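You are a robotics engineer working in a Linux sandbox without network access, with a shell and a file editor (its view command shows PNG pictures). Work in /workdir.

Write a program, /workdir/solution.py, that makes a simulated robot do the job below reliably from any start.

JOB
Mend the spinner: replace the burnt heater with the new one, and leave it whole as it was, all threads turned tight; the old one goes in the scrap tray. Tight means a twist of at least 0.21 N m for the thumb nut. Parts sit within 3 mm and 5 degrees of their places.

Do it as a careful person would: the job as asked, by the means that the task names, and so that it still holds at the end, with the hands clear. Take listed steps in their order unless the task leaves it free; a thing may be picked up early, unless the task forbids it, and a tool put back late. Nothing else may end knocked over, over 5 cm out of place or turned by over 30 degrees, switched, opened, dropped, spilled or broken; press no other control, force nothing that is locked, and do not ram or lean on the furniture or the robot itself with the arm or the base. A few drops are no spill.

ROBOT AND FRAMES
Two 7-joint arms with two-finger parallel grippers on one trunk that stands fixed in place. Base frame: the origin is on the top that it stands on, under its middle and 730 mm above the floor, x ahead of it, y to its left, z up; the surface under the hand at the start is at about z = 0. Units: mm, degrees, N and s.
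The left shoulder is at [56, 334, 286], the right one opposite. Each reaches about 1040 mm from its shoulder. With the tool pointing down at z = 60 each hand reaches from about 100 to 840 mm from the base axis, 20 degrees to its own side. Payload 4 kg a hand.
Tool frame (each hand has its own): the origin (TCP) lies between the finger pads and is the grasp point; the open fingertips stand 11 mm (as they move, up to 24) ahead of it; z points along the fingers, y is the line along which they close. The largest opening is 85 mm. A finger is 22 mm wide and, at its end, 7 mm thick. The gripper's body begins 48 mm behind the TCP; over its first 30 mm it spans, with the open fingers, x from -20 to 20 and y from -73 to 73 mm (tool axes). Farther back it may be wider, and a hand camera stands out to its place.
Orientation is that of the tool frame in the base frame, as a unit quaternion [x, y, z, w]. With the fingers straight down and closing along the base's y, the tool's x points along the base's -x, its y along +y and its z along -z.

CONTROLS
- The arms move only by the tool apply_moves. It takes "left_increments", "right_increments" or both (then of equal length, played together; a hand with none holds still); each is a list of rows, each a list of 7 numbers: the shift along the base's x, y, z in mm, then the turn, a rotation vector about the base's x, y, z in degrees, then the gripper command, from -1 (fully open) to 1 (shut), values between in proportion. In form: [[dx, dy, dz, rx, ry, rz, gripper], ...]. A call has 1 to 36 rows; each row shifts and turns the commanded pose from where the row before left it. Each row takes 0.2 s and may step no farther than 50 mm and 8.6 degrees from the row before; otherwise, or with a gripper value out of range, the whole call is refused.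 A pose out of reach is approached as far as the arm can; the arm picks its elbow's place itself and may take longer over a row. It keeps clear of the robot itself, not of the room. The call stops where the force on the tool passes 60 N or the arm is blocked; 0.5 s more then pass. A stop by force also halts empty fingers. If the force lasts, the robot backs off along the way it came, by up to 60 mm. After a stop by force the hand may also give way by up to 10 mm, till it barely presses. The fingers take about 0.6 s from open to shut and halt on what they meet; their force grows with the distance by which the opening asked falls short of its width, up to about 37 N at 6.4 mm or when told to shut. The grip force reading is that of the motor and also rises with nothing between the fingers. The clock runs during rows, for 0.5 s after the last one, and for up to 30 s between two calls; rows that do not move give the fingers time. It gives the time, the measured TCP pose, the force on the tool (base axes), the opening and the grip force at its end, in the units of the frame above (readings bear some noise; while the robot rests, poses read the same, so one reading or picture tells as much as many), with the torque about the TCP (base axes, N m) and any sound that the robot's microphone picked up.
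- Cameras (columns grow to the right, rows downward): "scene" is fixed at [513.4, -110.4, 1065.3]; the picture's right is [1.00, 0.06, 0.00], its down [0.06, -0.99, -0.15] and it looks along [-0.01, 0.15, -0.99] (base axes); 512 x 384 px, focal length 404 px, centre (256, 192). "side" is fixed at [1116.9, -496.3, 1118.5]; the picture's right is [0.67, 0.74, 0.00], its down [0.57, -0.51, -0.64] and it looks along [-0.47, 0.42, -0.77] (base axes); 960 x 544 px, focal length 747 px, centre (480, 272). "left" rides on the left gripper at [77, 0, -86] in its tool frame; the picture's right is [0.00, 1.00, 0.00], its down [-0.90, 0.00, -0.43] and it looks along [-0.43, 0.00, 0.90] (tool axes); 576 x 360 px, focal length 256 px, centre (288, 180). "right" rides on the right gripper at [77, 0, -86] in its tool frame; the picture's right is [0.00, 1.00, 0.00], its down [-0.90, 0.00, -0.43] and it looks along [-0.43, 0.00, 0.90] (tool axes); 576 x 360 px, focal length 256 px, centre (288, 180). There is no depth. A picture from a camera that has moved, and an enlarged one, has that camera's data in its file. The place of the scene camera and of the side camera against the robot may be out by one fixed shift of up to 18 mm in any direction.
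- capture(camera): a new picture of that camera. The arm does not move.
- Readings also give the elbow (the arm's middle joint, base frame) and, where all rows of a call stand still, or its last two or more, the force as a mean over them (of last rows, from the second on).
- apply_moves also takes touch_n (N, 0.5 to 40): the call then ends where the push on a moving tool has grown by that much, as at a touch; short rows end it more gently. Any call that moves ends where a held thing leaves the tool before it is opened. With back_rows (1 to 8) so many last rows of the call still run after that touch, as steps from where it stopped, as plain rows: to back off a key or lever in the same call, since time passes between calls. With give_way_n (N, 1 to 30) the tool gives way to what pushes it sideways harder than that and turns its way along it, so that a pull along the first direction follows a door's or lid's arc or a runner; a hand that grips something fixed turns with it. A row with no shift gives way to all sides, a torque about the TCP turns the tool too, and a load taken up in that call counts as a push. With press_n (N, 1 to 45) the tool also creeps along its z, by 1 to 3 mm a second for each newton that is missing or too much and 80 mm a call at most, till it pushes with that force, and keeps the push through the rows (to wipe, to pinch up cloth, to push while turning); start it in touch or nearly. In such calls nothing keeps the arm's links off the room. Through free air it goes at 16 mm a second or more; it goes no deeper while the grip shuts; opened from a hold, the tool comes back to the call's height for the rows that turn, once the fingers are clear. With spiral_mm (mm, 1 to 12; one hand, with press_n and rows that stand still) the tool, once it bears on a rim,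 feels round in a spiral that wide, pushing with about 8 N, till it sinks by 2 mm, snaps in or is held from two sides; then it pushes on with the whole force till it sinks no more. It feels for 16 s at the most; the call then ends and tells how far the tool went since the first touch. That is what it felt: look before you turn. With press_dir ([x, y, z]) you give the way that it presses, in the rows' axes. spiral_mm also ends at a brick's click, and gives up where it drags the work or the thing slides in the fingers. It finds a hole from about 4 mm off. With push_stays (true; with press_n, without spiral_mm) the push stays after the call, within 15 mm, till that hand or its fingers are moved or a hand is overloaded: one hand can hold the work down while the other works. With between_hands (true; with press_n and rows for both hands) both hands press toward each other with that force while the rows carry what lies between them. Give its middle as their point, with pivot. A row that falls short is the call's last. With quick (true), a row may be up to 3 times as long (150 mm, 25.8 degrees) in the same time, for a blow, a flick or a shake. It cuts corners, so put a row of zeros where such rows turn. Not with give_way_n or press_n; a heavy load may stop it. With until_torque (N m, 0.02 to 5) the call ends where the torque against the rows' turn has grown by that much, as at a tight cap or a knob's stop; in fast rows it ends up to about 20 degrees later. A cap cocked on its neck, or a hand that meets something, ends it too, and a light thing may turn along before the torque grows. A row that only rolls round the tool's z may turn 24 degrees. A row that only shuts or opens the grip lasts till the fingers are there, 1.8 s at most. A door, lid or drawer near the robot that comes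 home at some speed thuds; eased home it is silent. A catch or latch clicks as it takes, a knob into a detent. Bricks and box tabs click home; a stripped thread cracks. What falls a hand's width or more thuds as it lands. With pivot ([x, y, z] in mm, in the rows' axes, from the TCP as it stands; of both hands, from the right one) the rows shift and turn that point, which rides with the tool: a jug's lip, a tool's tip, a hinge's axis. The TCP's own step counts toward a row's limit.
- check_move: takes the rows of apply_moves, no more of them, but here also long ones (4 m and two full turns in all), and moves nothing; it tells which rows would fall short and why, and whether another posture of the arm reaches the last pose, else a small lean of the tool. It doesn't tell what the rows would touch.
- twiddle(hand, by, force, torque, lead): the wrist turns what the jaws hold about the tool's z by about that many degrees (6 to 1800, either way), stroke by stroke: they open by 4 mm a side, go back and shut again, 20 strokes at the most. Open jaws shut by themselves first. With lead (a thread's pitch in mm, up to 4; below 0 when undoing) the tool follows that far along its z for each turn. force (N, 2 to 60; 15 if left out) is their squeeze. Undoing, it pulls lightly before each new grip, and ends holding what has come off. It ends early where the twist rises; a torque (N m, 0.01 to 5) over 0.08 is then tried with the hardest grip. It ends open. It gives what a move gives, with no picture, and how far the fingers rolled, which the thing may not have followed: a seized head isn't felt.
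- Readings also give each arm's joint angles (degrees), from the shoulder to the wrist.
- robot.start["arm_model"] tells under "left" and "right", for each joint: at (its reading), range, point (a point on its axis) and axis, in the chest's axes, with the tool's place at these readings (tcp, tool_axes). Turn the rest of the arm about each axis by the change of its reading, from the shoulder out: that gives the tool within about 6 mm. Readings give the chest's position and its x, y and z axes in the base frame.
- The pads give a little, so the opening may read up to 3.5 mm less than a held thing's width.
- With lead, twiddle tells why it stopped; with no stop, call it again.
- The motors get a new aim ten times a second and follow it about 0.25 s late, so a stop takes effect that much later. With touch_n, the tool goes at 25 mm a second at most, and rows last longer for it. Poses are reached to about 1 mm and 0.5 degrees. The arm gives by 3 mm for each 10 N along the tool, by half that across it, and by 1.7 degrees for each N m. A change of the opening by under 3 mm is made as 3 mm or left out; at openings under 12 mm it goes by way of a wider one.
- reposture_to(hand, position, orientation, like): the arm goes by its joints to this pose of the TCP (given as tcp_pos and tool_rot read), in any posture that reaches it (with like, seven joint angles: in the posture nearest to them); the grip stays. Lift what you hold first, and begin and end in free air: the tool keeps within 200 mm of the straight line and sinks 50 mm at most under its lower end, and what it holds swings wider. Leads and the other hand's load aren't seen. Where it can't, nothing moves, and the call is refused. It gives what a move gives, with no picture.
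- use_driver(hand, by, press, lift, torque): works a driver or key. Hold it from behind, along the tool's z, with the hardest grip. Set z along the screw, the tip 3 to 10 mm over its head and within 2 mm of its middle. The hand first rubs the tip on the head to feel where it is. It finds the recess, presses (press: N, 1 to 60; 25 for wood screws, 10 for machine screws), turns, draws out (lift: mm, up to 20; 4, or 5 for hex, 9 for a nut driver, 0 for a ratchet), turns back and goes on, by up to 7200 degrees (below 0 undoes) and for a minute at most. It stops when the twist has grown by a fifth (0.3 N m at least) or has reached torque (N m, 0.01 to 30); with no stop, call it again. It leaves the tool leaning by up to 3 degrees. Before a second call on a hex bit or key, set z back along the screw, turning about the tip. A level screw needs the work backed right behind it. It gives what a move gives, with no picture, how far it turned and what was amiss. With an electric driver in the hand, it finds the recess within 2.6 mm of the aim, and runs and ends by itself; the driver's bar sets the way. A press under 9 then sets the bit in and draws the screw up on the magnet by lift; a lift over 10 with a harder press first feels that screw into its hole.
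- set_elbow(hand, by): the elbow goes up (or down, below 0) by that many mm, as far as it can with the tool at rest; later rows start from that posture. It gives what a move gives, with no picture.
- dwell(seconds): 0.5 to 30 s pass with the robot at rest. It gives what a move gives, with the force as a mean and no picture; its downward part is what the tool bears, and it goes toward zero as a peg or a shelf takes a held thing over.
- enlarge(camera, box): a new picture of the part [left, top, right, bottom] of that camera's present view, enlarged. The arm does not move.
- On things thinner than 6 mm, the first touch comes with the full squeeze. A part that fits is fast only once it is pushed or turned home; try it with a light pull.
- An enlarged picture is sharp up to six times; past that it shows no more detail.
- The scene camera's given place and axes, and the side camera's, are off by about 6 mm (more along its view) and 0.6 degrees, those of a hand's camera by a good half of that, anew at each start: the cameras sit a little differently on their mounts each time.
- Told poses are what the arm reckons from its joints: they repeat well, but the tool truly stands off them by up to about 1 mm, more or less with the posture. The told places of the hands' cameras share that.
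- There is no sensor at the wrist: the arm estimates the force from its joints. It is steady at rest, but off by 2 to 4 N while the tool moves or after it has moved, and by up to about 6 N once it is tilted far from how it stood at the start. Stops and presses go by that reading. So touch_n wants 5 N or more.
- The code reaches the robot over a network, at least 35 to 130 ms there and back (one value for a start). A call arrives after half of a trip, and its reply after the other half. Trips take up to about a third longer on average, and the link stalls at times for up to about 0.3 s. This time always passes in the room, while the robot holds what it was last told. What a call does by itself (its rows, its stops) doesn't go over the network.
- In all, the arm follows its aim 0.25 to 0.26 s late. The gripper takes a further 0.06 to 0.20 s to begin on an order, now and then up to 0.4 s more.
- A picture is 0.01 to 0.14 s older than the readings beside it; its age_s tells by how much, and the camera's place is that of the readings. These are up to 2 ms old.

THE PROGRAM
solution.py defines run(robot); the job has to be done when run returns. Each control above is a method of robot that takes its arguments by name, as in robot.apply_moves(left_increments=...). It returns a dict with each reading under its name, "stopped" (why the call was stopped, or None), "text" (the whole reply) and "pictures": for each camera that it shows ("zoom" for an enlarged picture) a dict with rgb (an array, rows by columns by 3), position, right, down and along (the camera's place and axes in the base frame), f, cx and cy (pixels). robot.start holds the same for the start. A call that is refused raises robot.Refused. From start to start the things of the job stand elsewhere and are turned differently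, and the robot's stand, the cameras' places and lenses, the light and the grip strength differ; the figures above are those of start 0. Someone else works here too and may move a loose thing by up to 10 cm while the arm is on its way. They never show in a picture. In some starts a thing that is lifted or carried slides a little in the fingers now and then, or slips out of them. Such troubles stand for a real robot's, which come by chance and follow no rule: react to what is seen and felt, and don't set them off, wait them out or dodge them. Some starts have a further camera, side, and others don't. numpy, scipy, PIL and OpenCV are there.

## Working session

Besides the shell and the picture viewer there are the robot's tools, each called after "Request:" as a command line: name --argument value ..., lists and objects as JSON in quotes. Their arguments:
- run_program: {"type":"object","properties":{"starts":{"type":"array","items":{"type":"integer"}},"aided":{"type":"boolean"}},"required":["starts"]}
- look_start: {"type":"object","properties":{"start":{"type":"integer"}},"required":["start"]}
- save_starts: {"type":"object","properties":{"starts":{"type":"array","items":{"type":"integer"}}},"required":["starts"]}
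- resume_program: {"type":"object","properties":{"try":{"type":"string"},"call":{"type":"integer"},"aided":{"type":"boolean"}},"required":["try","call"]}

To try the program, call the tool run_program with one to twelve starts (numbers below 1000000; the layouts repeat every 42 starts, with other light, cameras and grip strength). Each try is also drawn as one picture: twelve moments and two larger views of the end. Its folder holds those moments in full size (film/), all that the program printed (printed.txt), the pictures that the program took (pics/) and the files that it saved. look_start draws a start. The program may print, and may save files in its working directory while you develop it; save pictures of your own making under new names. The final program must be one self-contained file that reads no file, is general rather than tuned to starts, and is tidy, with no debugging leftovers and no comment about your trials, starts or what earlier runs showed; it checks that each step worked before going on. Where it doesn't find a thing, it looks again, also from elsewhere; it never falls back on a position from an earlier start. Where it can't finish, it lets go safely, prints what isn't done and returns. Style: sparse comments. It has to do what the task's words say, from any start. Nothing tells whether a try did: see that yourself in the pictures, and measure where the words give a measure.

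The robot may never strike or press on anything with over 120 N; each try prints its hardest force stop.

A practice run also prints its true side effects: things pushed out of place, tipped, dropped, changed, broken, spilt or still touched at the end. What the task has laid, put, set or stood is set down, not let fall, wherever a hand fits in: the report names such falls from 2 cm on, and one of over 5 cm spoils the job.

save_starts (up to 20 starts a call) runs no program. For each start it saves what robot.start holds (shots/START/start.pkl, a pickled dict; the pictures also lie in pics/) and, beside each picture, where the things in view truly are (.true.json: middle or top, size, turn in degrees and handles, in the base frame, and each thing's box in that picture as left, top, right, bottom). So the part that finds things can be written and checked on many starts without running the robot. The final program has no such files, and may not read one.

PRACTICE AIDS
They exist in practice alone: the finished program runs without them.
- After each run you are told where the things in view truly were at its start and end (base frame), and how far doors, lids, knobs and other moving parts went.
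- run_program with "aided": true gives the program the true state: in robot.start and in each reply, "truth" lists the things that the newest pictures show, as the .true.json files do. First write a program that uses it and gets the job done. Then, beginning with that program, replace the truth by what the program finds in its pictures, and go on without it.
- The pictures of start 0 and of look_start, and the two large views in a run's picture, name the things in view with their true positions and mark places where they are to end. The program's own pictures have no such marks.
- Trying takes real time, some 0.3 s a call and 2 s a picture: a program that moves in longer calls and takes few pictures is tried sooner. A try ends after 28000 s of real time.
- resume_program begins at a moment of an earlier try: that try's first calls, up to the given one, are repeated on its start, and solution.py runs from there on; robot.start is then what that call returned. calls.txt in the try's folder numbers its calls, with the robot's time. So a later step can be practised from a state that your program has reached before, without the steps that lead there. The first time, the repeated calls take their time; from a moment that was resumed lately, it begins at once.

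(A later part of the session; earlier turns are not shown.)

Request:
run_program --starts '[100,101,102,103,104,105,106,107,108,109,110,111]'

```text
start 100: the program ran to its end; ended at 596 s after 283 calls; force stops 0; side effects: none; picture: runs/026_start100/film.png
truly, at the start (base frame, mm): hire floss maker middle [281.0, -159.0, 58.0], turned -33.0 degrees; new heater middle [151.0, 130.0, 17.0], turned -45.0 degrees; spinner lid middle [281.0, -159.0, 92.0], turned -33.0 degrees; thumb nut middle [281.0, -159.0, 114.0], turned -33.0 degrees; burnt heater middle [281.0, -159.0, 71.0], turned -33.0 degrees; scrap tray top [566.0, -324.0, 4.0], turned -46.0 degrees; favour jar lid middle [506.0, 81.0, 81.0], turned 135.0 degrees; scrap tray middle [566.0, -324.0, 11.0], turned -46.0 degrees; favour jar middle [506.0, 81.0, 43.0], turned 135.0 degrees; floss maker leaflet middle [742.0, -206.0, 133.0], turned -47.0 degrees; kraft party bag middle [392.0, 194.0, 59.0]
truly, at the end (base frame, mm): hire floss maker middle [281.0, -159.0, 58.0], turned -33.0 degrees; new heater middle [281.0, -159.0, 71.0], turned -87.0 degrees; spinner lid middle [281.0, -160.0, 92.0], turned -44.0 degrees; thumb nut middle [281.0, -159.0, 113.0], turned 8.0 degrees; burnt heater middle [566.0, -324.0, 17.0], turned -71.0 degrees; scrap tray top [566.0, -324.0, 4.0], turned -46.0 degrees; scrap tray middle [566.0, -324.0, 11.0], turned -46.0 degrees; floss maker leaflet middle [742.0, -206.0, 133.0], turned -47.0 degrees
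The spinner is mended.

start 101: the program ran to its end; ended at 729 s after 342 calls; force stops 0; side effects: none; picture: runs/026_start101/film.png
truly, at the start (base frame, mm): hire floss maker middle [460.0, -42.0, 58.0], turned 1.0 degrees; new heater middle [162.0, 147.0, 17.0], turned -11.0 degrees; spinner lid middle [460.0, -42.0, 92.0], turned 1.0 degrees; thumb nut middle [460.0, -42.0, 114.0], turned 1.0 degrees; burnt heater middle [460.0, -42.0, 71.0], turned 1.0 degrees; scrap tray top [743.0, 52.0, 4.0], turned 2.0 degrees; favour jar lid middle [400.0, 315.0, 81.0], turned -180.0 degrees; favour jar middle [400.0, 315.0, 43.0], turned -180.0 degrees; kraft party bag middle [240.0, 315.0, 59.0]; spares tray middle [162.0, 151.0, 11.0], turned -11.0 degrees; floss maker leaflet middle [739.0, 309.0, 133.0], turned 1.0 degrees
truly, at the end (base frame, mm): hire floss maker middle [460.0, -42.0, 58.0], turned 1.0 degrees; new heater middle [459.0, -41.0, 71.0], turned -54.0 degrees; spinner lid middle [459.0, -42.0, 92.0], turned -41.0 degrees; thumb nut middle [460.0, -42.0, 113.0], turned -94.0 degrees; burnt heater middle [744.0, 53.0, 17.0], turned -9.0 degrees; scrap tray top [743.0, 52.0, 4.0], turned 2.0 degrees; scrap tray middle [743.0, 52.0, 11.0], turned 2.0 degrees; floss maker leaflet middle [739.0, 309.0, 133.0], turned 1.0 degrees; favour jar lid middle [400.0, 315.0, 81.0], turned -180.0 degrees; kraft party bag middle [240.0, 315.0, 59.0]; favour jar middle [400.0, 315.0, 43.0], turned -180.0 degrees
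the thumb nut slipped out of the fingers
The spinner is mended.

start 102: the program ran to its end; ended at 595 s after 297 calls; force stops 0; side effects: none; picture: runs/026_start102/film.png
truly, at the start (base frame, mm): hire floss maker middle [302.0, -127.0, 58.0], turned -89.0 degrees; new heater middle [287.0, 234.0, 17.0], turned -112.0 degrees; spinner lid middle [302.0, -127.0, 92.0], turned -89.0 degrees; thumb nut middle [302.0, -127.0, 114.0], turned -89.0 degrees; burnt heater middle [302.0, -127.0, 71.0], turned -89.0 degrees; scrap tray top [349.0, -394.0, 4.0], turned -98.0 degrees; favour jar lid middle [565.0, -50.0, 81.0], turned 90.0 degrees; kraft party bag middle [565.0, 110.0, 59.0]; favour jar middle [565.0, -50.0, 43.0], turned 90.0 degrees; floss maker leaflet middle [547.0, -442.0, 133.0], turned -91.0 degrees; scrap tray middle [349.0, -394.0, 11.0], turned -98.0 degrees
truly, at the end (base frame, mm): hire floss maker middle [302.0, -127.0, 58.0], turned -89.0 degrees; new heater middle [302.0, -127.0, 71.0], turned -140.0 degrees; spinner lid middle [302.0, -128.0, 92.0], turned -98.0 degrees; thumb nut middle [302.0, -127.0, 113.0], turned -47.0 degrees; burnt heater middle [350.0, -394.0, 17.0], turned -142.0 degrees; scrap tray top [349.0, -394.0, 4.0], turned -98.0 degrees; scrap tray middle [349.0, -394.0, 11.0], turned -98.0 degrees; floss maker leaflet middle [547.0, -442.0, 133.0], turned -91.0 degrees; favour box middle [412.0, 630.0, 33.0], turned 3.0 degrees
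truly, parts that move: second chair seat turns from 0 (shut) to 360 (open) degrees: 0 at the start, 0 to 0 on the way, 0 at the end
The spinner is mended.

start 103: the program ran to its end; ended at 566 s after 283 calls; force stops 0; side effects: none; picture: runs/026_start103/film.png
truly, at the start (base frame, mm): hire floss maker middle [435.0, 13.0, 58.0], turned -30.0 degrees; new heater middle [154.0, 65.0, 17.0], turned -7.0 degrees; spinner lid middle [435.0, 13.0, 92.0], turned -30.0 degrees; thumb nut middle [435.0, 13.0, 114.0], turned -30.0 degrees; burnt heater middle [435.0, 13.0, 71.0], turned -30.0 degrees; scrap tray top [769.0, 29.0, 4.0], turned -23.0 degrees; favour jar lid middle [400.0, 315.0, 81.0], turned -180.0 degrees; favour jar middle [400.0, 315.0, 43.0], turned -180.0 degrees; kraft party bag middle [240.0, 315.0, 59.0]
truly, at the end (base frame, mm): hire floss maker middle [435.0, 13.0, 58.0], turned -30.0 degrees; new heater middle [435.0, 13.0, 71.0], turned -41.0 degrees; spinner lid middle [434.0, 13.0, 92.0], turned -43.0 degrees; thumb nut middle [435.0, 13.0, 113.0], turned 19.0 degrees; burnt heater middle [769.0, 29.0, 17.0], turned -46.0 degrees; scrap tray top [769.0, 29.0, 4.0], turned -23.0 degrees; scrap tray middle [769.0, 29.0, 11.0], turned -23.0 degrees; floss maker leaflet middle [768.0, 309.0, 133.0], turned 2.0 degrees; favour jar lid middle [400.0, 315.0, 81.0], turned -180.0 degrees; kraft party bag middle [240.0, 315.0, 59.0]; favour jar middle [400.0, 315.0, 43.0], turned -180.0 degrees
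The spinner is mended.

start 104: the program ran to its end; ended at 550 s after 284 calls; force stops 0; side effects: none; picture: runs/026_start104/film.png
truly, at the start (base frame, mm): hire floss maker middle [428.0, -80.0, 58.0], turned 19.0 degrees; new heater middle [160.0, 98.0, 17.0], turned 12.0 degrees; spinner lid middle [428.0, -80.0, 92.0], turned 19.0 degrees; thumb nut middle [428.0, -80.0, 114.0], turned 19.0 degrees; burnt heater middle [428.0, -80.0, 71.0], turned 19.0 degrees; scrap tray top [754.0, 27.0, 4.0], turned 25.0 degrees; favour jar lid middle [400.0, 315.0, 81.0], turned -180.0 degrees; favour jar middle [400.0, 315.0, 43.0], turned -180.0 degrees; kraft party bag middle [240.0, 315.0, 59.0]; floss maker leaflet middle [726.0, 280.0, 133.0], turned -2.0 degrees; spares tray middle [159.0, 102.0, 11.0], turned 12.0 degrees
truly, at the end (base frame, mm): hire floss maker middle [428.0, -80.0, 58.0], turned 19.0 degrees; new heater middle [428.0, -79.0, 71.0], turned -31.0 degrees; spinner lid middle [427.0, -80.0, 92.0], turned 6.0 degrees; thumb nut middle [428.0, -80.0, 113.0], turned 68.0 degrees; burnt heater middle [754.0, 28.0, 17.0], turned 12.0 degrees; scrap tray top [754.0, 27.0, 4.0], turned 25.0 degrees; scrap tray middle [754.0, 27.0, 11.0], turned 25.0 degrees; floss maker leaflet middle [726.0, 280.0, 133.0], turned -2.0 degrees; favour jar lid middle [400.0, 315.0, 81.0], turned -180.0 degrees; kraft party bag middle [240.0, 315.0, 59.0]; favour jar middle [400.0, 315.0, 43.0], turned -180.0 degrees
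The spinner is mended.

start 105: the program ran to its end; ended at 588 s after 286 calls; force stops 0; side effects: none; picture: runs/026_start105/film.png
truly, at the start (base frame, mm): hire floss maker middle [493.0, -71.0, 58.0], turned 5.0 degrees; new heater middle [134.0, 138.0, 17.0], turned 15.0 degrees; spinner lid middle [493.0, -71.0, 92.0], turned 5.0 degrees; thumb nut middle [493.0, -71.0, 114.0], turned 5.0 degrees; burnt heater middle [493.0, -71.0, 71.0], turned 5.0 degrees; scrap tray top [814.0, 57.0, 4.0], turned -22.0 degrees; favour jar lid middle [400.0, 315.0, 81.0], turned -180.0 degrees; kraft party bag middle [240.0, 315.0, 59.0]; favour jar middle [400.0, 315.0, 43.0], turned -180.0 degrees; spares tray middle [133.0, 141.0, 11.0], turned 15.0 degrees
truly, at the end (base frame, mm): hire floss maker middle [493.0, -71.0, 58.0], turned 5.0 degrees; new heater middle [493.0, -71.0, 71.0], turned -36.0 degrees; spinner lid middle [493.0, -70.0, 92.0], turned -9.0 degrees; thumb nut middle [493.0, -71.0, 113.0], turned 55.0 degrees; burnt heater middle [814.0, 57.0, 17.0], turned 2.0 degrees; scrap tray top [814.0, 58.0, 4.0], turned -22.0 degrees; scrap tray middle [814.0, 58.0, 11.0], turned -22.0 degrees; floss maker leaflet middle [775.0, 294.0, 133.0], turned 2.0 degrees; favour jar lid middle [400.0, 315.0, 81.0], turned -180.0 degrees; kraft party bag middle [240.0, 315.0, 59.0]; favour jar middle [400.0, 315.0, 43.0], turned -180.0 degrees
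The spinner is mended.

start 106: the program ran to its end; ended at 597 s after 307 calls; force stops 0; side effects: none; picture: runs/026_start106/film.png
truly, at the start (base frame, mm): hire floss maker middle [253.0, -128.0, 58.0], turned -101.0 degrees; new heater middle [311.0, 242.0, 17.0], turned -86.0 degrees; spinner lid middle [253.0, -128.0, 92.0], turned -101.0 degrees; thumb nut middle [253.0, -128.0, 114.0], turned -101.0 degrees; burnt heater middle [253.0, -128.0, 71.0], turned -101.0 degrees; scrap tray top [270.0, -409.0, 4.0], turned -106.0 degrees; favour jar lid middle [565.0, -50.0, 81.0], turned 90.0 degrees; kraft party bag middle [565.0, 110.0, 59.0]; favour jar middle [565.0, -50.0, 43.0], turned 90.0 degrees; floss maker leaflet middle [543.0, -396.0, 133.0], turned -86.0 degrees; scrap tray middle [270.0, -409.0, 11.0], turned -106.0 degrees
truly, at the end (base frame, mm): hire floss maker middle [253.0, -128.0, 58.0], turned -101.0 degrees; new heater middle [254.0, -127.0, 71.0], turned -102.0 degrees; spinner lid middle [254.0, -127.0, 92.0], turned -112.0 degrees; thumb nut middle [253.0, -128.0, 113.0], turned -53.0 degrees; burnt heater middle [269.0, -407.0, 17.0], turned -167.0 degrees; scrap tray top [270.0, -409.0, 4.0], turned -106.0 degrees; scrap tray middle [270.0, -409.0, 11.0], turned -106.0 degrees; floss maker leaflet middle [543.0, -396.0, 133.0], turned -86.0 degrees
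The spinner is mended.

start 107: the program ran to its end; ended at 591 s after 301 calls; force stops 0; side effects: none; picture: runs/026_start107/film.png
truly, at the start (base frame, mm): hire floss maker middle [481.0, 11.0, 58.0], turned -24.0 degrees; new heater middle [157.0, 78.0, 17.0], turned -21.0 degrees; spinner lid middle [481.0, 11.0, 92.0], turned -24.0 degrees; thumb nut middle [481.0, 11.0, 114.0], turned -24.0 degrees; burnt heater middle [481.0, 11.0, 71.0], turned -24.0 degrees; scrap tray top [794.0, 44.0, 4.0], turned -14.0 degrees; favour jar lid middle [400.0, 315.0, 81.0], turned -180.0 degrees; favour jar middle [400.0, 315.0, 43.0], turned -180.0 degrees; kraft party bag middle [240.0, 315.0, 59.0]; floss maker leaflet middle [796.0, 305.0, 133.0], turned -1.0 degrees
truly, at the end (base frame, mm): hire floss maker middle [481.0, 11.0, 58.0], turned -24.0 degrees; new heater middle [481.0, 11.0, 71.0], turned -59.0 degrees; spinner lid middle [481.0, 10.0, 92.0], turned -37.0 degrees; thumb nut middle [481.0, 11.0, 113.0], turned 15.0 degrees; burnt heater middle [796.0, 45.0, 17.0], turned -35.0 degrees; scrap tray top [794.0, 44.0, 4.0], turned -14.0 degrees; scrap tray middle [794.0, 44.0, 11.0], turned -14.0 degrees; floss maker leaflet middle [796.0, 305.0, 133.0], turned -1.0 degrees; favour jar lid middle [400.0, 315.0, 81.0], turned -180.0 degrees; kraft party bag middle [240.0, 315.0, 59.0]; favour jar middle [400.0, 315.0, 43.0], turned -180.0 degrees
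the lid slipped out of the fingers
The spinner is mended.

start 108: the program ran to its end; ended at 556 s after 285 calls; force stops 0; side effects: none; picture: runs/026_start108/film.png
truly, at the start (base frame, mm): hire floss maker middle [434.0, -21.0, 58.0], turned 24.0 degrees; new heater middle [164.0, 49.0, 17.0], turned 8.0 degrees; spinner lid middle [434.0, -21.0, 92.0], turned 24.0 degrees; thumb nut middle [434.0, -21.0, 114.0], turned 24.0 degrees; burnt heater middle [434.0, -21.0, 71.0], turned 24.0 degrees; scrap tray top [734.0, 60.0, 4.0], turned -20.0 degrees; favour jar lid middle [400.0, 315.0, 81.0], turned -180.0 degrees; favour jar middle [400.0, 315.0, 43.0], turned -180.0 degrees; kraft party bag middle [240.0, 315.0, 59.0]; floss maker leaflet middle [667.0, 291.0, 133.0], turned -4.0 degrees
truly, at the end (base frame, mm): hire floss maker middle [434.0, -20.0, 58.0], turned 24.0 degrees; new heater middle [434.0, -20.0, 71.0], turned -27.0 degrees; spinner lid middle [434.0, -21.0, 92.0], turned 11.0 degrees; thumb nut middle [434.0, -20.0, 113.0], turned 68.0 degrees; burnt heater middle [731.0, 58.0, 17.0], turned 15.0 degrees; scrap tray top [735.0, 60.0, 4.0], turned -20.0 degrees; scrap tray middle [735.0, 60.0, 11.0], turned -20.0 degrees; floss maker leaflet middle [667.0, 291.0, 133.0], turned -4.0 degrees; favour jar lid middle [400.0, 315.0, 81.0], turned -180.0 degrees; kraft party bag middle [240.0, 315.0, 59.0]; favour jar middle [400.0, 315.0, 43.0], turned -180.0 degrees
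The spinner is mended.

start 109: the program ran to its end; ended at 736 s after 372 calls; force stops 0; side effects: none; picture: runs/026_start109/film.png
truly, at the start (base frame, mm): hire floss maker middle [470.0, -19.0, 58.0], turned -21.0 degrees; new heater middle [170.0, 34.0, 17.0], turned 12.0 degrees; spinner lid middle [470.0, -19.0, 92.0], turned -21.0 degrees; thumb nut middle [470.0, -19.0, 114.0], turned -21.0 degrees; burnt heater middle [470.0, -19.0, 71.0], turned -21.0 degrees; scrap tray top [799.0, 74.0, 4.0], turned 8.0 degrees; favour jar lid middle [400.0, 315.0, 81.0], turned -180.0 degrees; kraft party bag middle [240.0, 315.0, 59.0]; favour jar middle [400.0, 315.0, 43.0], turned -180.0 degrees; spares tray middle [169.0, 38.0, 11.0], turned 12.0 degrees
truly, at the end (base frame, mm): hire floss maker middle [471.0, -19.0, 58.0], turned -21.0 degrees; new heater middle [471.0, -19.0, 71.0], turned -24.0 degrees; spinner lid middle [470.0, -20.0, 92.0], turned -37.0 degrees; thumb nut middle [471.0, -19.0, 113.0], turned -142.0 degrees; burnt heater middle [801.0, 76.0, 17.0], turned -25.0 degrees; scrap tray top [799.0, 75.0, 4.0], turned 8.0 degrees; scrap tray middle [799.0, 75.0, 11.0], turned 8.0 degrees; floss maker leaflet middle [724.0, 284.0, 133.0], turned 3.0 degrees; favour jar lid middle [400.0, 315.0, 81.0], turned -180.0 degrees; kraft party bag middle [240.0, 315.0, 59.0]; favour jar middle [400.0, 315.0, 43.0], turned -180.0 degrees
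the thumb nut slipped out of the fingers
the lid slipped out of the fingers
The spinner is mended.

start 110: the program ran to its end; ended at 595 s after 300 calls; force stops 0; side effects: none; picture: runs/026_start110/film.png
truly, at the start (base frame, mm): hire floss maker middle [473.0, -14.0, 58.0], turned -21.0 degrees; new heater middle [201.0, 135.0, 17.0], turned 18.0 degrees; spinner lid middle [473.0, -14.0, 92.0], turned -21.0 degrees; thumb nut middle [473.0, -14.0, 114.0], turned -21.0 degrees; burnt heater middle [473.0, -14.0, 71.0], turned -21.0 degrees; scrap tray top [742.0, 30.0, 4.0], turned -12.0 degrees; favour jar lid middle [400.0, 315.0, 81.0], turned -180.0 degrees; favour jar middle [400.0, 315.0, 43.0], turned -180.0 degrees; floss maker leaflet middle [705.0, 298.0, 133.0], turned -1.0 degrees; kraft party bag middle [240.0, 315.0, 59.0]; spares tray middle [200.0, 139.0, 11.0], turned 18.0 degrees
truly, at the end (base frame, mm): hire floss maker middle [473.0, -15.0, 58.0], turned -21.0 degrees; new heater middle [474.0, -14.0, 71.0], turned -18.0 degrees; spinner lid middle [474.0, -14.0, 92.0], turned -35.0 degrees; thumb nut middle [473.0, -15.0, 113.0], turned 15.0 degrees; burnt heater middle [743.0, 30.0, 17.0], turned -31.0 degrees; scrap tray top [742.0, 30.0, 4.0], turned -12.0 degrees; scrap tray middle [742.0, 30.0, 11.0], turned -12.0 degrees; floss maker leaflet middle [705.0, 298.0, 133.0], turned -1.0 degrees; favour jar lid middle [400.0, 315.0, 81.0], turned -180.0 degrees; kraft party bag middle [240.0, 315.0, 59.0]; favour jar middle [400.0, 315.0, 43.0], turned -180.0 degrees
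The spinner is mended.

start 111: the program ran to its end; ended at 579 s after 284 calls; force stops 0; side effects: none; picture: runs/026_start111/film.png
truly, at the start (base frame, mm): hire floss maker middle [270.0, -187.0, 58.0], turned -47.0 degrees; new heater middle [162.0, 118.0, 17.0], turned -78.0 degrees; spinner lid middle [270.0, -187.0, 92.0], turned -47.0 degrees; thumb nut middle [270.0, -187.0, 114.0], turned -47.0 degrees; burnt heater middle [270.0, -187.0, 71.0], turned -47.0 degrees; scrap tray top [523.0, -409.0, 4.0], turned -18.0 degrees; favour jar lid middle [470.0, 46.0, 81.0], turned 135.0 degrees; favour jar middle [470.0, 46.0, 43.0], turned 135.0 degrees; scrap tray middle [523.0, -409.0, 11.0], turned -18.0 degrees; kraft party bag middle [357.0, 159.0, 59.0]
truly, at the end (base frame, mm): hire floss maker middle [270.0, -187.0, 58.0], turned -47.0 degrees; new heater middle [270.0, -186.0, 71.0], turned -121.0 degrees; spinner lid middle [270.0, -186.0, 92.0], turned -57.0 degrees; thumb nut middle [270.0, -187.0, 113.0], turned 1.0 degrees; burnt heater middle [524.0, -410.0, 17.0], turned -91.0 degrees; scrap tray top [523.0, -409.0, 4.0], turned -18.0 degrees; scrap tray middle [523.0, -409.0, 11.0], turned -18.0 degrees; floss maker leaflet middle [742.0, -242.0, 133.0], turned -47.0 degrees
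The spinner is mended.
```

View /workdir/runs/026_start109/film.png

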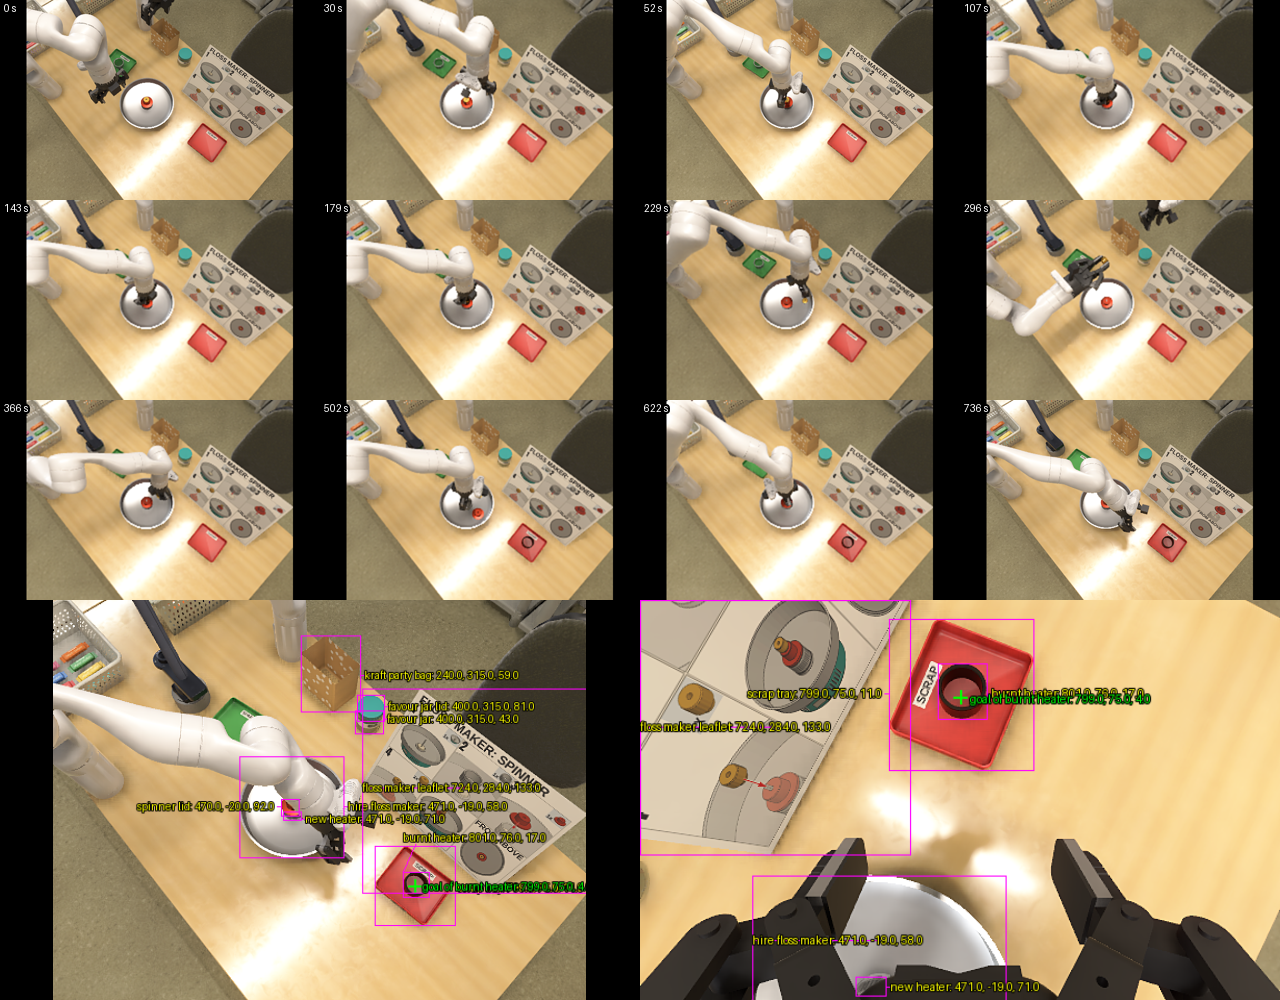

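```bash
cd /workdir && ls runs/026_start109 runs/026_start109/film; ls runs/026_start109/pics | wc -l; tail -n 45 runs/026_start109/calls.txt | cut -c1-220
```

```text
runs/026_start109:
calls.txt
film
film.png
pics
printed.txt
solution.py

runs/026_start109/film:
00_0s.png
01_30s.png
02_52s.png
03_107s.png
04_143s.png
05_179s.png
06_229s.png
07_296s.png
08_366s.png
09_502s.png
10_622s.png
11_736s.png
120
328 631.2 s apply_moves
329 632.4 s apply_moves
330 640.1 s apply_moves
331 641.1 s apply_moves
332 648.9 s apply_moves
333 649.9 s apply_moves
334 657.7 s apply_moves
335 658.7 s apply_moves
336 666.4 s apply_moves
337 667.8 s apply_moves
338 675.6 s apply_moves
339 676.8 s apply_moves
340 684.6 s apply_moves
341 685.8 s apply_moves
342 693.6 s apply_moves
343 694.6 s apply_moves
344 702.4 s apply_moves
345 703.5 s apply_moves
346 706.7 s apply_moves
347 707.9 s apply_moves
348 711.0 s apply_moves
349 712.1 s apply_moves
350 713.1 s apply_moves
351 714.1 s apply_moves
352 715.1 s apply_moves
353 716.1 s apply_moves
354 717.1 s apply_moves
355 718.1 s apply_moves
356 719.1 s apply_moves
357 720.2 s apply_moves
358 721.2 s apply_moves
359 722.4 s apply_moves
360 726.0 s apply_moves
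361 727.1 s dwell
362 727.2 s enlarge
363 728.5 s apply_moves
364 729.6 s dwell
365 729.6 s enlarge
366 731.7 s apply_moves
367 732.8 s dwell
368 732.9 s capture
369 734.0 s dwell
370 734.0 s enlarge
371 734.9 s apply_moves
372 735.7 s apply_moves
```

Request:
run_program --starts '[112,113,114,115,116,117,118,119,120,121,122,123]'

```text
start 112: the program ran to its end; ended at 558 s after 284 calls; force stops 0; side effects: none; picture: runs/027_start112/film.png
truly, at the start (base frame, mm): hire floss maker middle [485.0, -26.0, 58.0], turned 33.0 degrees; new heater middle [132.0, 146.0, 17.0], turned -20.0 degrees; spinner lid middle [485.0, -26.0, 92.0], turned 33.0 degrees; thumb nut middle [485.0, -26.0, 114.0], turned 33.0 degrees; burnt heater middle [485.0, -26.0, 71.0], turned 33.0 degrees; scrap tray top [798.0, 51.0, 4.0], turned -30.0 degrees; favour jar lid middle [400.0, 315.0, 81.0], turned -180.0 degrees; kraft party bag middle [240.0, 315.0, 59.0]; favour jar middle [400.0, 315.0, 43.0], turned -180.0 degrees; spares tray middle [134.0, 150.0, 11.0], turned -20.0 degrees
truly, at the end (base frame, mm): hire floss maker middle [485.0, -26.0, 58.0], turned 33.0 degrees; new heater middle [485.0, -25.0, 71.0], turned -69.0 degrees; spinner lid middle [485.0, -26.0, 92.0], turned 19.0 degrees; thumb nut middle [485.0, -26.0, 113.0], turned 70.0 degrees; burnt heater middle [797.0, 51.0, 17.0], turned 21.0 degrees; scrap tray top [798.0, 51.0, 4.0], turned -30.0 degrees; scrap tray middle [798.0, 51.0, 11.0], turned -30.0 degrees; floss maker leaflet middle [664.0, 297.0, 133.0], turned 1.0 degrees; favour jar lid middle [400.0, 315.0, 81.0], turned -180.0 degrees; kraft party bag middle [240.0, 315.0, 59.0]; favour jar middle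 [400.0, 315.0, 43.0], turned -180.0 degrees
The spinner is mended.

start 113: the program ran to its end; ended at 1043 s after 318 calls; force stops 0; side effects: none; picture: runs/027_start113/film.png
truly, at the start (base frame, mm): hire floss maker middle [394.0, -244.0, 58.0], turned -46.0 degrees; new heater middle [178.0, -22.0, 17.0], turned -36.0 degrees; spinner lid middle [394.0, -244.0, 92.0], turned -46.0 degrees; thumb nut middle [394.0, -244.0, 114.0], turned -46.0 degrees; burnt heater middle [394.0, -244.0, 71.0], turned -46.0 degrees; scrap tray top [604.0, -380.0, 4.0], turned -53.0 degrees; favour jar lid middle [506.0, 11.0, 81.0], turned 135.0 degrees; favour jar middle [506.0, 11.0, 43.0], turned 135.0 degrees; kraft party bag middle [392.0, 124.0, 59.0]; scrap tray middle [604.0, -380.0, 11.0], turned -53.0 degrees; spares tray middle [181.0, -18.0, 11.0], turned -36.0 degrees; floss maker leaflet middle [688.0, -183.0, 133.0], turned -44.0 degrees
truly, at the end (base frame, mm): hire floss maker middle [394.0, -244.0, 58.0], turned -46.0 degrees; new heater middle [203.0, -18.0, 32.0], turned -112.0 degrees; spinner lid middle [463.0, -266.0, 62.0], turned -78.0 degrees; thumb nut middle [429.0, -178.0, 58.0], turned 78.0 degrees; burnt heater middle [604.0, -381.0, 17.0], turned -66.0 degrees; scrap tray top [604.0, -380.0, 4.0], turned -53.0 degrees; favour jar lid middle [506.0, 11.0, 81.0], turned 135.0 degrees; floss maker leaflet middle [688.0, -183.0, 133.0], turned -44.0 degrees; favour jar middle [506.0, 11.0, 43.0], turned 135.0 degrees; scrap tray middle [604.0, -380.0, 11.0], turned -53.0 degrees; kraft party bag middle [392.0, 124.0, 59.0]; spares tray middle [182.0, -18.0, 11.0], turned -36.0 degrees
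truly, parts that move: second chair seat turns from 0 (shut) to 360 (open) degrees: 0 at the start, 0 to 0 on the way, 0 at the end
the new heater slipped out of the fingers
Stopped: the new heater was not found. Not done: fit the new heater; put the lid on; screw the thumb nut tight; check the scrap tray.

start 114: the program ran to its end; ended at 574 s after 298 calls; force stops 0; side effects: none; picture: runs/027_start114/film.png
truly, at the start (base frame, mm): hire floss maker middle [491.0, -32.0, 58.0], turned -32.0 degrees; new heater middle [199.0, 25.0, 17.0], turned 33.0 degrees; spinner lid middle [491.0, -32.0, 92.0], turned -32.0 degrees; thumb nut middle [491.0, -32.0, 114.0], turned -32.0 degrees; burnt heater middle [491.0, -32.0, 71.0], turned -32.0 degrees; scrap tray top [764.0, 86.0, 4.0], turned -2.0 degrees; favour jar lid middle [400.0, 315.0, 81.0], turned -180.0 degrees; favour jar middle [400.0, 315.0, 43.0], turned -180.0 degrees; kraft party bag middle [240.0, 315.0, 59.0]; floss maker leaflet middle [708.0, 279.0, 133.0], turned 0.0 degrees; spares tray middle [197.0, 28.0, 11.0], turned 33.0 degrees
truly, at the end (base frame, mm): hire floss maker middle [491.0, -32.0, 58.0], turned -32.0 degrees; new heater middle [491.0, -32.0, 71.0], turned -1.0 degrees; spinner lid middle [491.0, -32.0, 92.0], turned -45.0 degrees; thumb nut middle [491.0, -32.0, 113.0], turned 10.0 degrees; burnt heater middle [764.0, 86.0, 17.0], turned -36.0 degrees; scrap tray top [764.0, 86.0, 4.0], turned -2.0 degrees; scrap tray middle [764.0, 86.0, 11.0], turned -2.0 degrees; floss maker leaflet middle [708.0, 279.0, 133.0], turned 0.0 degrees; favour jar lid middle [400.0, 315.0, 81.0], turned -180.0 degrees; kraft party bag middle [240.0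, 315.0, 59.0]; favour jar middle [400.0, 315.0, 43.0], turned -180.0 degrees
The spinner is mended.

start 115: the program ran to its end; ended at 582 s after 285 calls; force stops 0; side effects: none; picture: runs/027_start115/film.png
truly, at the start (base frame, mm): hire floss maker middle [442.0, -13.0, 58.0], turned -33.0 degrees; new heater middle [164.0, 169.0, 17.0], turned 2.0 degrees; spinner lid middle [442.0, -13.0, 92.0], turned -33.0 degrees; thumb nut middle [442.0, -13.0, 114.0], turned -33.0 degrees; burnt heater middle [442.0, -13.0, 71.0], turned -33.0 degrees; scrap tray top [829.0, 40.0, 4.0], turned -5.0 degrees; favour jar lid middle [400.0, 315.0, 81.0], turned -180.0 degrees; kraft party bag middle [240.0, 315.0, 59.0]; favour jar middle [400.0, 315.0, 43.0], turned -180.0 degrees; spares tray middle [164.0, 173.0, 11.0], turned 2.0 degrees
truly, at the end (base frame, mm): hire floss maker middle [442.0, -13.0, 58.0], turned -33.0 degrees; new heater middle [442.0, -13.0, 71.0], turned -36.0 degrees; spinner lid middle [442.0, -13.0, 92.0], turned -46.0 degrees; thumb nut middle [442.0, -13.0, 113.0], turned 11.0 degrees; burnt heater middle [828.0, 40.0, 17.0], turned -48.0 degrees; scrap tray top [829.0, 40.0, 4.0], turned -5.0 degrees; scrap tray middle [829.0, 40.0, 11.0], turned -5.0 degrees; floss maker leaflet middle [751.0, 290.0, 133.0], turned 0.0 degrees; favour jar lid middle [400.0, 315.0, 81.0], turned -180.0 degrees; kraft party bag middle [240.0, 315.0, 59.0]; favour jar middle [400.0, 315.0, 43.0], turned -180.0 degrees
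The spinner is mended.

start 116: the program ran to its end; ended at 619 s after 345 calls; force stops 0; side effects: none; picture: runs/027_start116/film.png
truly, at the start (base frame, mm): hire floss maker middle [315.0, -187.0, 58.0], turned -15.0 degrees; new heater middle [132.0, 114.0, 17.0], turned -22.0 degrees; spinner lid middle [315.0, -187.0, 92.0], turned -15.0 degrees; thumb nut middle [315.0, -187.0, 114.0], turned -15.0 degrees; burnt heater middle [315.0, -187.0, 71.0], turned -15.0 degrees; scrap tray top [574.0, -327.0, 4.0], turned -33.0 degrees; favour jar lid middle [506.0, 81.0, 81.0], turned 135.0 degrees; favour jar middle [506.0, 81.0, 43.0], turned 135.0 degrees; floss maker leaflet middle [714.0, -165.0, 133.0], turned -48.0 degrees; kraft party bag middle [392.0, 194.0, 59.0]
truly, at the end (base frame, mm): hire floss maker middle [315.0, -187.0, 58.0], turned -15.0 degrees; new heater middle [314.0, -188.0, 71.0], turned -74.0 degrees; spinner lid middle [315.0, -187.0, 92.0], turned -21.0 degrees; thumb nut middle [315.0, -187.0, 113.0], turned 30.0 degrees; burnt heater middle [574.0, -327.0, 17.0], turned -44.0 degrees; scrap tray top [574.0, -327.0, 4.0], turned -33.0 degrees; scrap tray middle [574.0, -327.0, 11.0], turned -33.0 degrees; floss maker leaflet middle [714.0, -165.0, 133.0], turned -48.0 degrees
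The spinner is mended.

start 117: the program ran to its end; ended at 603 s after 291 calls; force stops 0; side effects: none; picture: runs/027_start117/film.png
truly, at the start (base frame, mm): hire floss maker middle [305.0, -223.0, 58.0], turned -67.0 degrees; new heater middle [128.0, 102.0, 17.0], turned -72.0 degrees; spinner lid middle [305.0, -223.0, 92.0], turned -67.0 degrees; thumb nut middle [305.0, -223.0, 114.0], turned -67.0 degrees; burnt heater middle [305.0, -223.0, 71.0], turned -67.0 degrees; scrap tray top [603.0, -427.0, 4.0], turned -81.0 degrees; favour jar lid middle [506.0, 81.0, 81.0], turned 135.0 degrees; scrap tray middle [603.0, -427.0, 11.0], turned -81.0 degrees; favour jar middle [506.0, 81.0, 43.0], turned 135.0 degrees; floss maker leaflet middle [711.0, -151.0, 133.0], turned -43.0 degrees; kraft party bag middle [392.0, 194.0, 59.0]
truly, at the end (base frame, mm): hire floss maker middle [305.0, -223.0, 58.0], turned -67.0 degrees; new heater middle [306.0, -223.0, 71.0], turned -130.0 degrees; spinner lid middle [305.0, -223.0, 92.0], turned -79.0 degrees; thumb nut middle [305.0, -223.0, 113.0], turned -37.0 degrees; burnt heater middle [604.0, -427.0, 17.0], turned -101.0 degrees; scrap tray top [603.0, -427.0, 4.0], turned -81.0 degrees; scrap tray middle [603.0, -427.0, 11.0], turned -81.0 degrees; floss maker leaflet middle [711.0, -151.0, 133.0], turned -43.0 degrees
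The spinner is mended.

start 118: the program ran to its end; ended at 598 s after 283 calls; force stops 0; side effects: none; picture: runs/027_start118/film.png
truly, at the start (base frame, mm): hire floss maker middle [306.0, -224.0, 58.0], turned -29.0 degrees; new heater middle [270.0, 108.0, 17.0], turned -43.0 degrees; spinner lid middle [306.0, -224.0, 92.0], turned -29.0 degrees; thumb nut middle [306.0, -224.0, 114.0], turned -29.0 degrees; burnt heater middle [306.0, -224.0, 71.0], turned -29.0 degrees; scrap tray top [557.0, -388.0, 4.0], turned -44.0 degrees; favour jar lid middle [506.0, 81.0, 81.0], turned 135.0 degrees; floss maker leaflet middle [704.0, -152.0, 133.0], turned -44.0 degrees; favour jar middle [506.0, 81.0, 43.0], turned 135.0 degrees; scrap tray middle [557.0, -388.0, 11.0], turned -44.0 degrees; kraft party bag middle [392.0, 194.0, 59.0]; spares tray middle [273.0, 111.0, 11.0], turned -43.0 degrees
truly, at the end (base frame, mm): hire floss maker middle [306.0, -224.0, 58.0], turned -29.0 degrees; new heater middle [306.0, -224.0, 71.0], turned -84.0 degrees; spinner lid middle [306.0, -224.0, 92.0], turned -39.0 degrees; thumb nut middle [306.0, -224.0, 113.0], turned 18.0 degrees; burnt heater middle [558.0, -389.0, 17.0], turned -58.0 degrees; scrap tray top [557.0, -388.0, 4.0], turned -44.0 degrees; scrap tray middle [557.0, -388.0, 11.0], turned -44.0 degrees; floss maker leaflet middle [704.0, -152.0, 133.0], turned -44.0 degrees
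The spinner is mended.

start 119: the program ran to its end; ended at 587 s after 305 calls; force stops 0; side effects: none; picture: runs/027_start119/film.png
truly, at the start (base frame, mm): hire floss maker middle [510.0, 10.0, 58.0], turned -9.0 degrees; new heater middle [172.0, 19.0, 17.0], turned 27.0 degrees; spinner lid middle [510.0, 10.0, 92.0], turned -9.0 degrees; thumb nut middle [510.0, 10.0, 114.0], turned -9.0 degrees; burnt heater middle [510.0, 10.0, 71.0], turned -9.0 degrees; scrap tray top [758.0, 51.0, 4.0], turned 1.0 degrees; favour jar lid middle [400.0, 315.0, 81.0], turned -180.0 degrees; kraft party bag middle [240.0, 315.0, 59.0]; favour jar middle [400.0, 315.0, 43.0], turned -180.0 degrees; spares tray middle [170.0, 23.0, 11.0], turned 27.0 degrees
truly, at the end (base frame, mm): hire floss maker middle [510.0, 10.0, 58.0], turned -9.0 degrees; new heater middle [510.0, 11.0, 71.0], turned -7.0 degrees; spinner lid middle [510.0, 10.0, 92.0], turned -19.0 degrees; thumb nut middle [510.0, 10.0, 113.0], turned 24.0 degrees; burnt heater middle [758.0, 51.0, 17.0], turned -17.0 degrees; scrap tray top [758.0, 51.0, 4.0], turned 1.0 degrees; scrap tray middle [758.0, 51.0, 11.0], turned 1.0 degrees; floss maker leaflet middle [771.0, 293.0, 133.0], turned 3.0 degrees; favour jar lid middle [400.0, 315.0, 81.0], turned -180.0 degrees; kraft party bag middle [240.0, 315.0, 59.0]; favour jar middle [400.0, 315.0, 43.0], turned -180.0 degrees
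The spinner is mended.

start 120: the program ran to its end; ended at 603 s after 315 calls; force stops 0; side effects: none; picture: runs/027_start120/film.png
truly, at the start (base frame, mm): hire floss maker middle [329.0, -245.0, 58.0], turned -68.0 degrees; new heater middle [156.0, 60.0, 17.0], turned -52.0 degrees; spinner lid middle [329.0, -245.0, 92.0], turned -68.0 degrees; thumb nut middle [329.0, -245.0, 114.0], turned -68.0 degrees; burnt heater middle [329.0, -245.0, 71.0], turned -68.0 degrees; scrap tray top [601.0, -412.0, 4.0], turned -58.0 degrees; favour jar lid middle [506.0, 11.0, 81.0], turned 135.0 degrees; scrap tray middle [601.0, -412.0, 11.0], turned -58.0 degrees; kraft party bag middle [392.0, 124.0, 59.0]; favour jar middle [506.0, 11.0, 43.0], turned 135.0 degrees
truly, at the end (base frame, mm): hire floss maker middle [329.0, -245.0, 58.0], turned -68.0 degrees; new heater middle [329.0, -245.0, 71.0], turned -102.0 degrees; spinner lid middle [329.0, -245.0, 92.0], turned -79.0 degrees; thumb nut middle [329.0, -245.0, 113.0], turned -21.0 degrees; burnt heater middle [602.0, -412.0, 17.0], turned -94.0 degrees; scrap tray top [601.0, -412.0, 4.0], turned -58.0 degrees; scrap tray middle [601.0, -412.0, 11.0], turned -58.0 degrees; floss maker leaflet middle [732.0, -218.0, 133.0], turned -43.0 degrees
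The spinner is mended.

start 121: the program ran to its end; ended at 575 s after 285 calls; force stops 0; side effects: none; picture: runs/027_start121/film.png
truly, at the start (base frame, mm): hire floss maker middle [474.0, 16.0, 58.0], turned 15.0 degrees; new heater middle [148.0, 18.0, 17.0], turned -4.0 degrees; spinner lid middle [474.0, 16.0, 92.0], turned 15.0 degrees; thumb nut middle [474.0, 16.0, 114.0], turned 15.0 degrees; burnt heater middle [474.0, 16.0, 71.0], turned 15.0 degrees; scrap tray top [811.0, 109.0, 4.0], turned 16.0 degrees; favour jar lid middle [400.0, 315.0, 81.0], turned -180.0 degrees; kraft party bag middle [240.0, 315.0, 59.0]; favour jar middle [400.0, 315.0, 43.0], turned -180.0 degrees
truly, at the end (base frame, mm): hire floss maker middle [474.0, 16.0, 58.0], turned 15.0 degrees; new heater middle [474.0, 16.0, 71.0], turned -8.0 degrees; spinner lid middle [474.0, 17.0, 92.0], turned 1.0 degrees; thumb nut middle [474.0, 16.0, 113.0], turned 68.0 degrees; burnt heater middle [811.0, 109.0, 17.0], turned 6.0 degrees; scrap tray top [811.0, 109.0, 4.0], turned 16.0 degrees; scrap tray middle [811.0, 109.0, 11.0], turned 16.0 degrees; floss maker leaflet middle [779.0, 314.0, 133.0], turned 1.0 degrees; favour jar lid middle [400.0, 315.0, 81.0], turned -180.0 degrees; kraft party bag middle [240.0, 315.0, 59.0]; favour jar middle [400.0, 315.0, 43.0], turned -180.0 degrees
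truly, parts that move: second chair seat turns from 0 (shut) to 360 (open) degrees: 0 at the start, 0 to 0 on the way, 0 at the end
The spinner is mended.

start 122: the program ran to its end; ended at 577 s after 282 calls; force stops 0; side effects: none; picture: runs/027_start122/film.png
truly, at the start (base frame, mm): hire floss maker middle [197.0, -155.0, 58.0], turned -39.0 degrees; new heater middle [90.0, 134.0, 17.0], turned -16.0 degrees; spinner lid middle [197.0, -155.0, 92.0], turned -39.0 degrees; thumb nut middle [197.0, -155.0, 114.0], turned -39.0 degrees; burnt heater middle [197.0, -155.0, 71.0], turned -39.0 degrees; scrap tray top [522.0, -353.0, 4.0], turned -54.0 degrees; favour jar lid middle [435.0, 81.0, 81.0], turned 135.0 degrees; scrap tray middle [522.0, -353.0, 11.0], turned -54.0 degrees; favour jar middle [435.0, 81.0, 43.0], turned 135.0 degrees; floss maker leaflet middle [660.0, -165.0, 133.0], turned -44.0 degrees; kraft party bag middle [322.0, 194.0, 59.0]
truly, at the end (base frame, mm): hire floss maker middle [197.0, -154.0, 58.0], turned -39.0 degrees; new heater middle [197.0, -154.0, 71.0], turned -51.0 degrees; spinner lid middle [197.0, -154.0, 92.0], turned -50.0 degrees; thumb nut middle [197.0, -154.0, 113.0], turned -11.0 degrees; burnt heater middle [522.0, -352.0, 17.0], turned -98.0 degrees; scrap tray top [522.0, -353.0, 4.0], turned -54.0 degrees; scrap tray middle [522.0, -353.0, 11.0], turned -54.0 degrees; floss maker leaflet middle [660.0, -165.0, 133.0], turned -44.0 degrees
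The spinner is mended.

start 123: the program ran to its end; ended at 599 s after 286 calls; force stops 0; side effects: none; picture: runs/027_start123/film.png
truly, at the start (base frame, mm): hire floss maker middle [455.0, 4.0, 58.0], turned 13.0 degrees; new heater middle [131.0, 130.0, 17.0], turned 1.0 degrees; spinner lid middle [455.0, 4.0, 92.0], turned 13.0 degrees; thumb nut middle [455.0, 4.0, 114.0], turned 13.0 degrees; burnt heater middle [455.0, 4.0, 71.0], turned 13.0 degrees; scrap tray top [753.0, 22.0, 4.0], turned 3.0 degrees; favour jar lid middle [400.0, 315.0, 81.0], turned -180.0 degrees; favour jar middle [400.0, 315.0, 43.0], turned -180.0 degrees; floss maker leaflet middle [686.0, 289.0, 133.0], turned 3.0 degrees; kraft party bag middle [240.0, 315.0, 59.0]
truly, at the end (base frame, mm): hire floss maker middle [455.0, 4.0, 58.0], turned 13.0 degrees; new heater middle [455.0, 4.0, 71.0], turned -40.0 degrees; spinner lid middle [455.0, 4.0, 92.0], turned -2.0 degrees; thumb nut middle [455.0, 4.0, 113.0], turned 64.0 degrees; burnt heater middle [755.0, 23.0, 17.0], turned 0.0 degrees; scrap tray top [753.0, 22.0, 4.0], turned 3.0 degrees; scrap tray middle [753.0, 22.0, 11.0], turned 3.0 degrees; floss maker leaflet middle [686.0, 289.0, 133.0], turned 3.0 degrees; favour jar lid middle [400.0, 315.0, 81.0], turned -180.0 degrees; kraft party bag middle [240.0, 315.0, 59.0]; favour jar middle [400.0, 315.0, 43.0], turned -180.0 degrees
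The spinner is mended.
```

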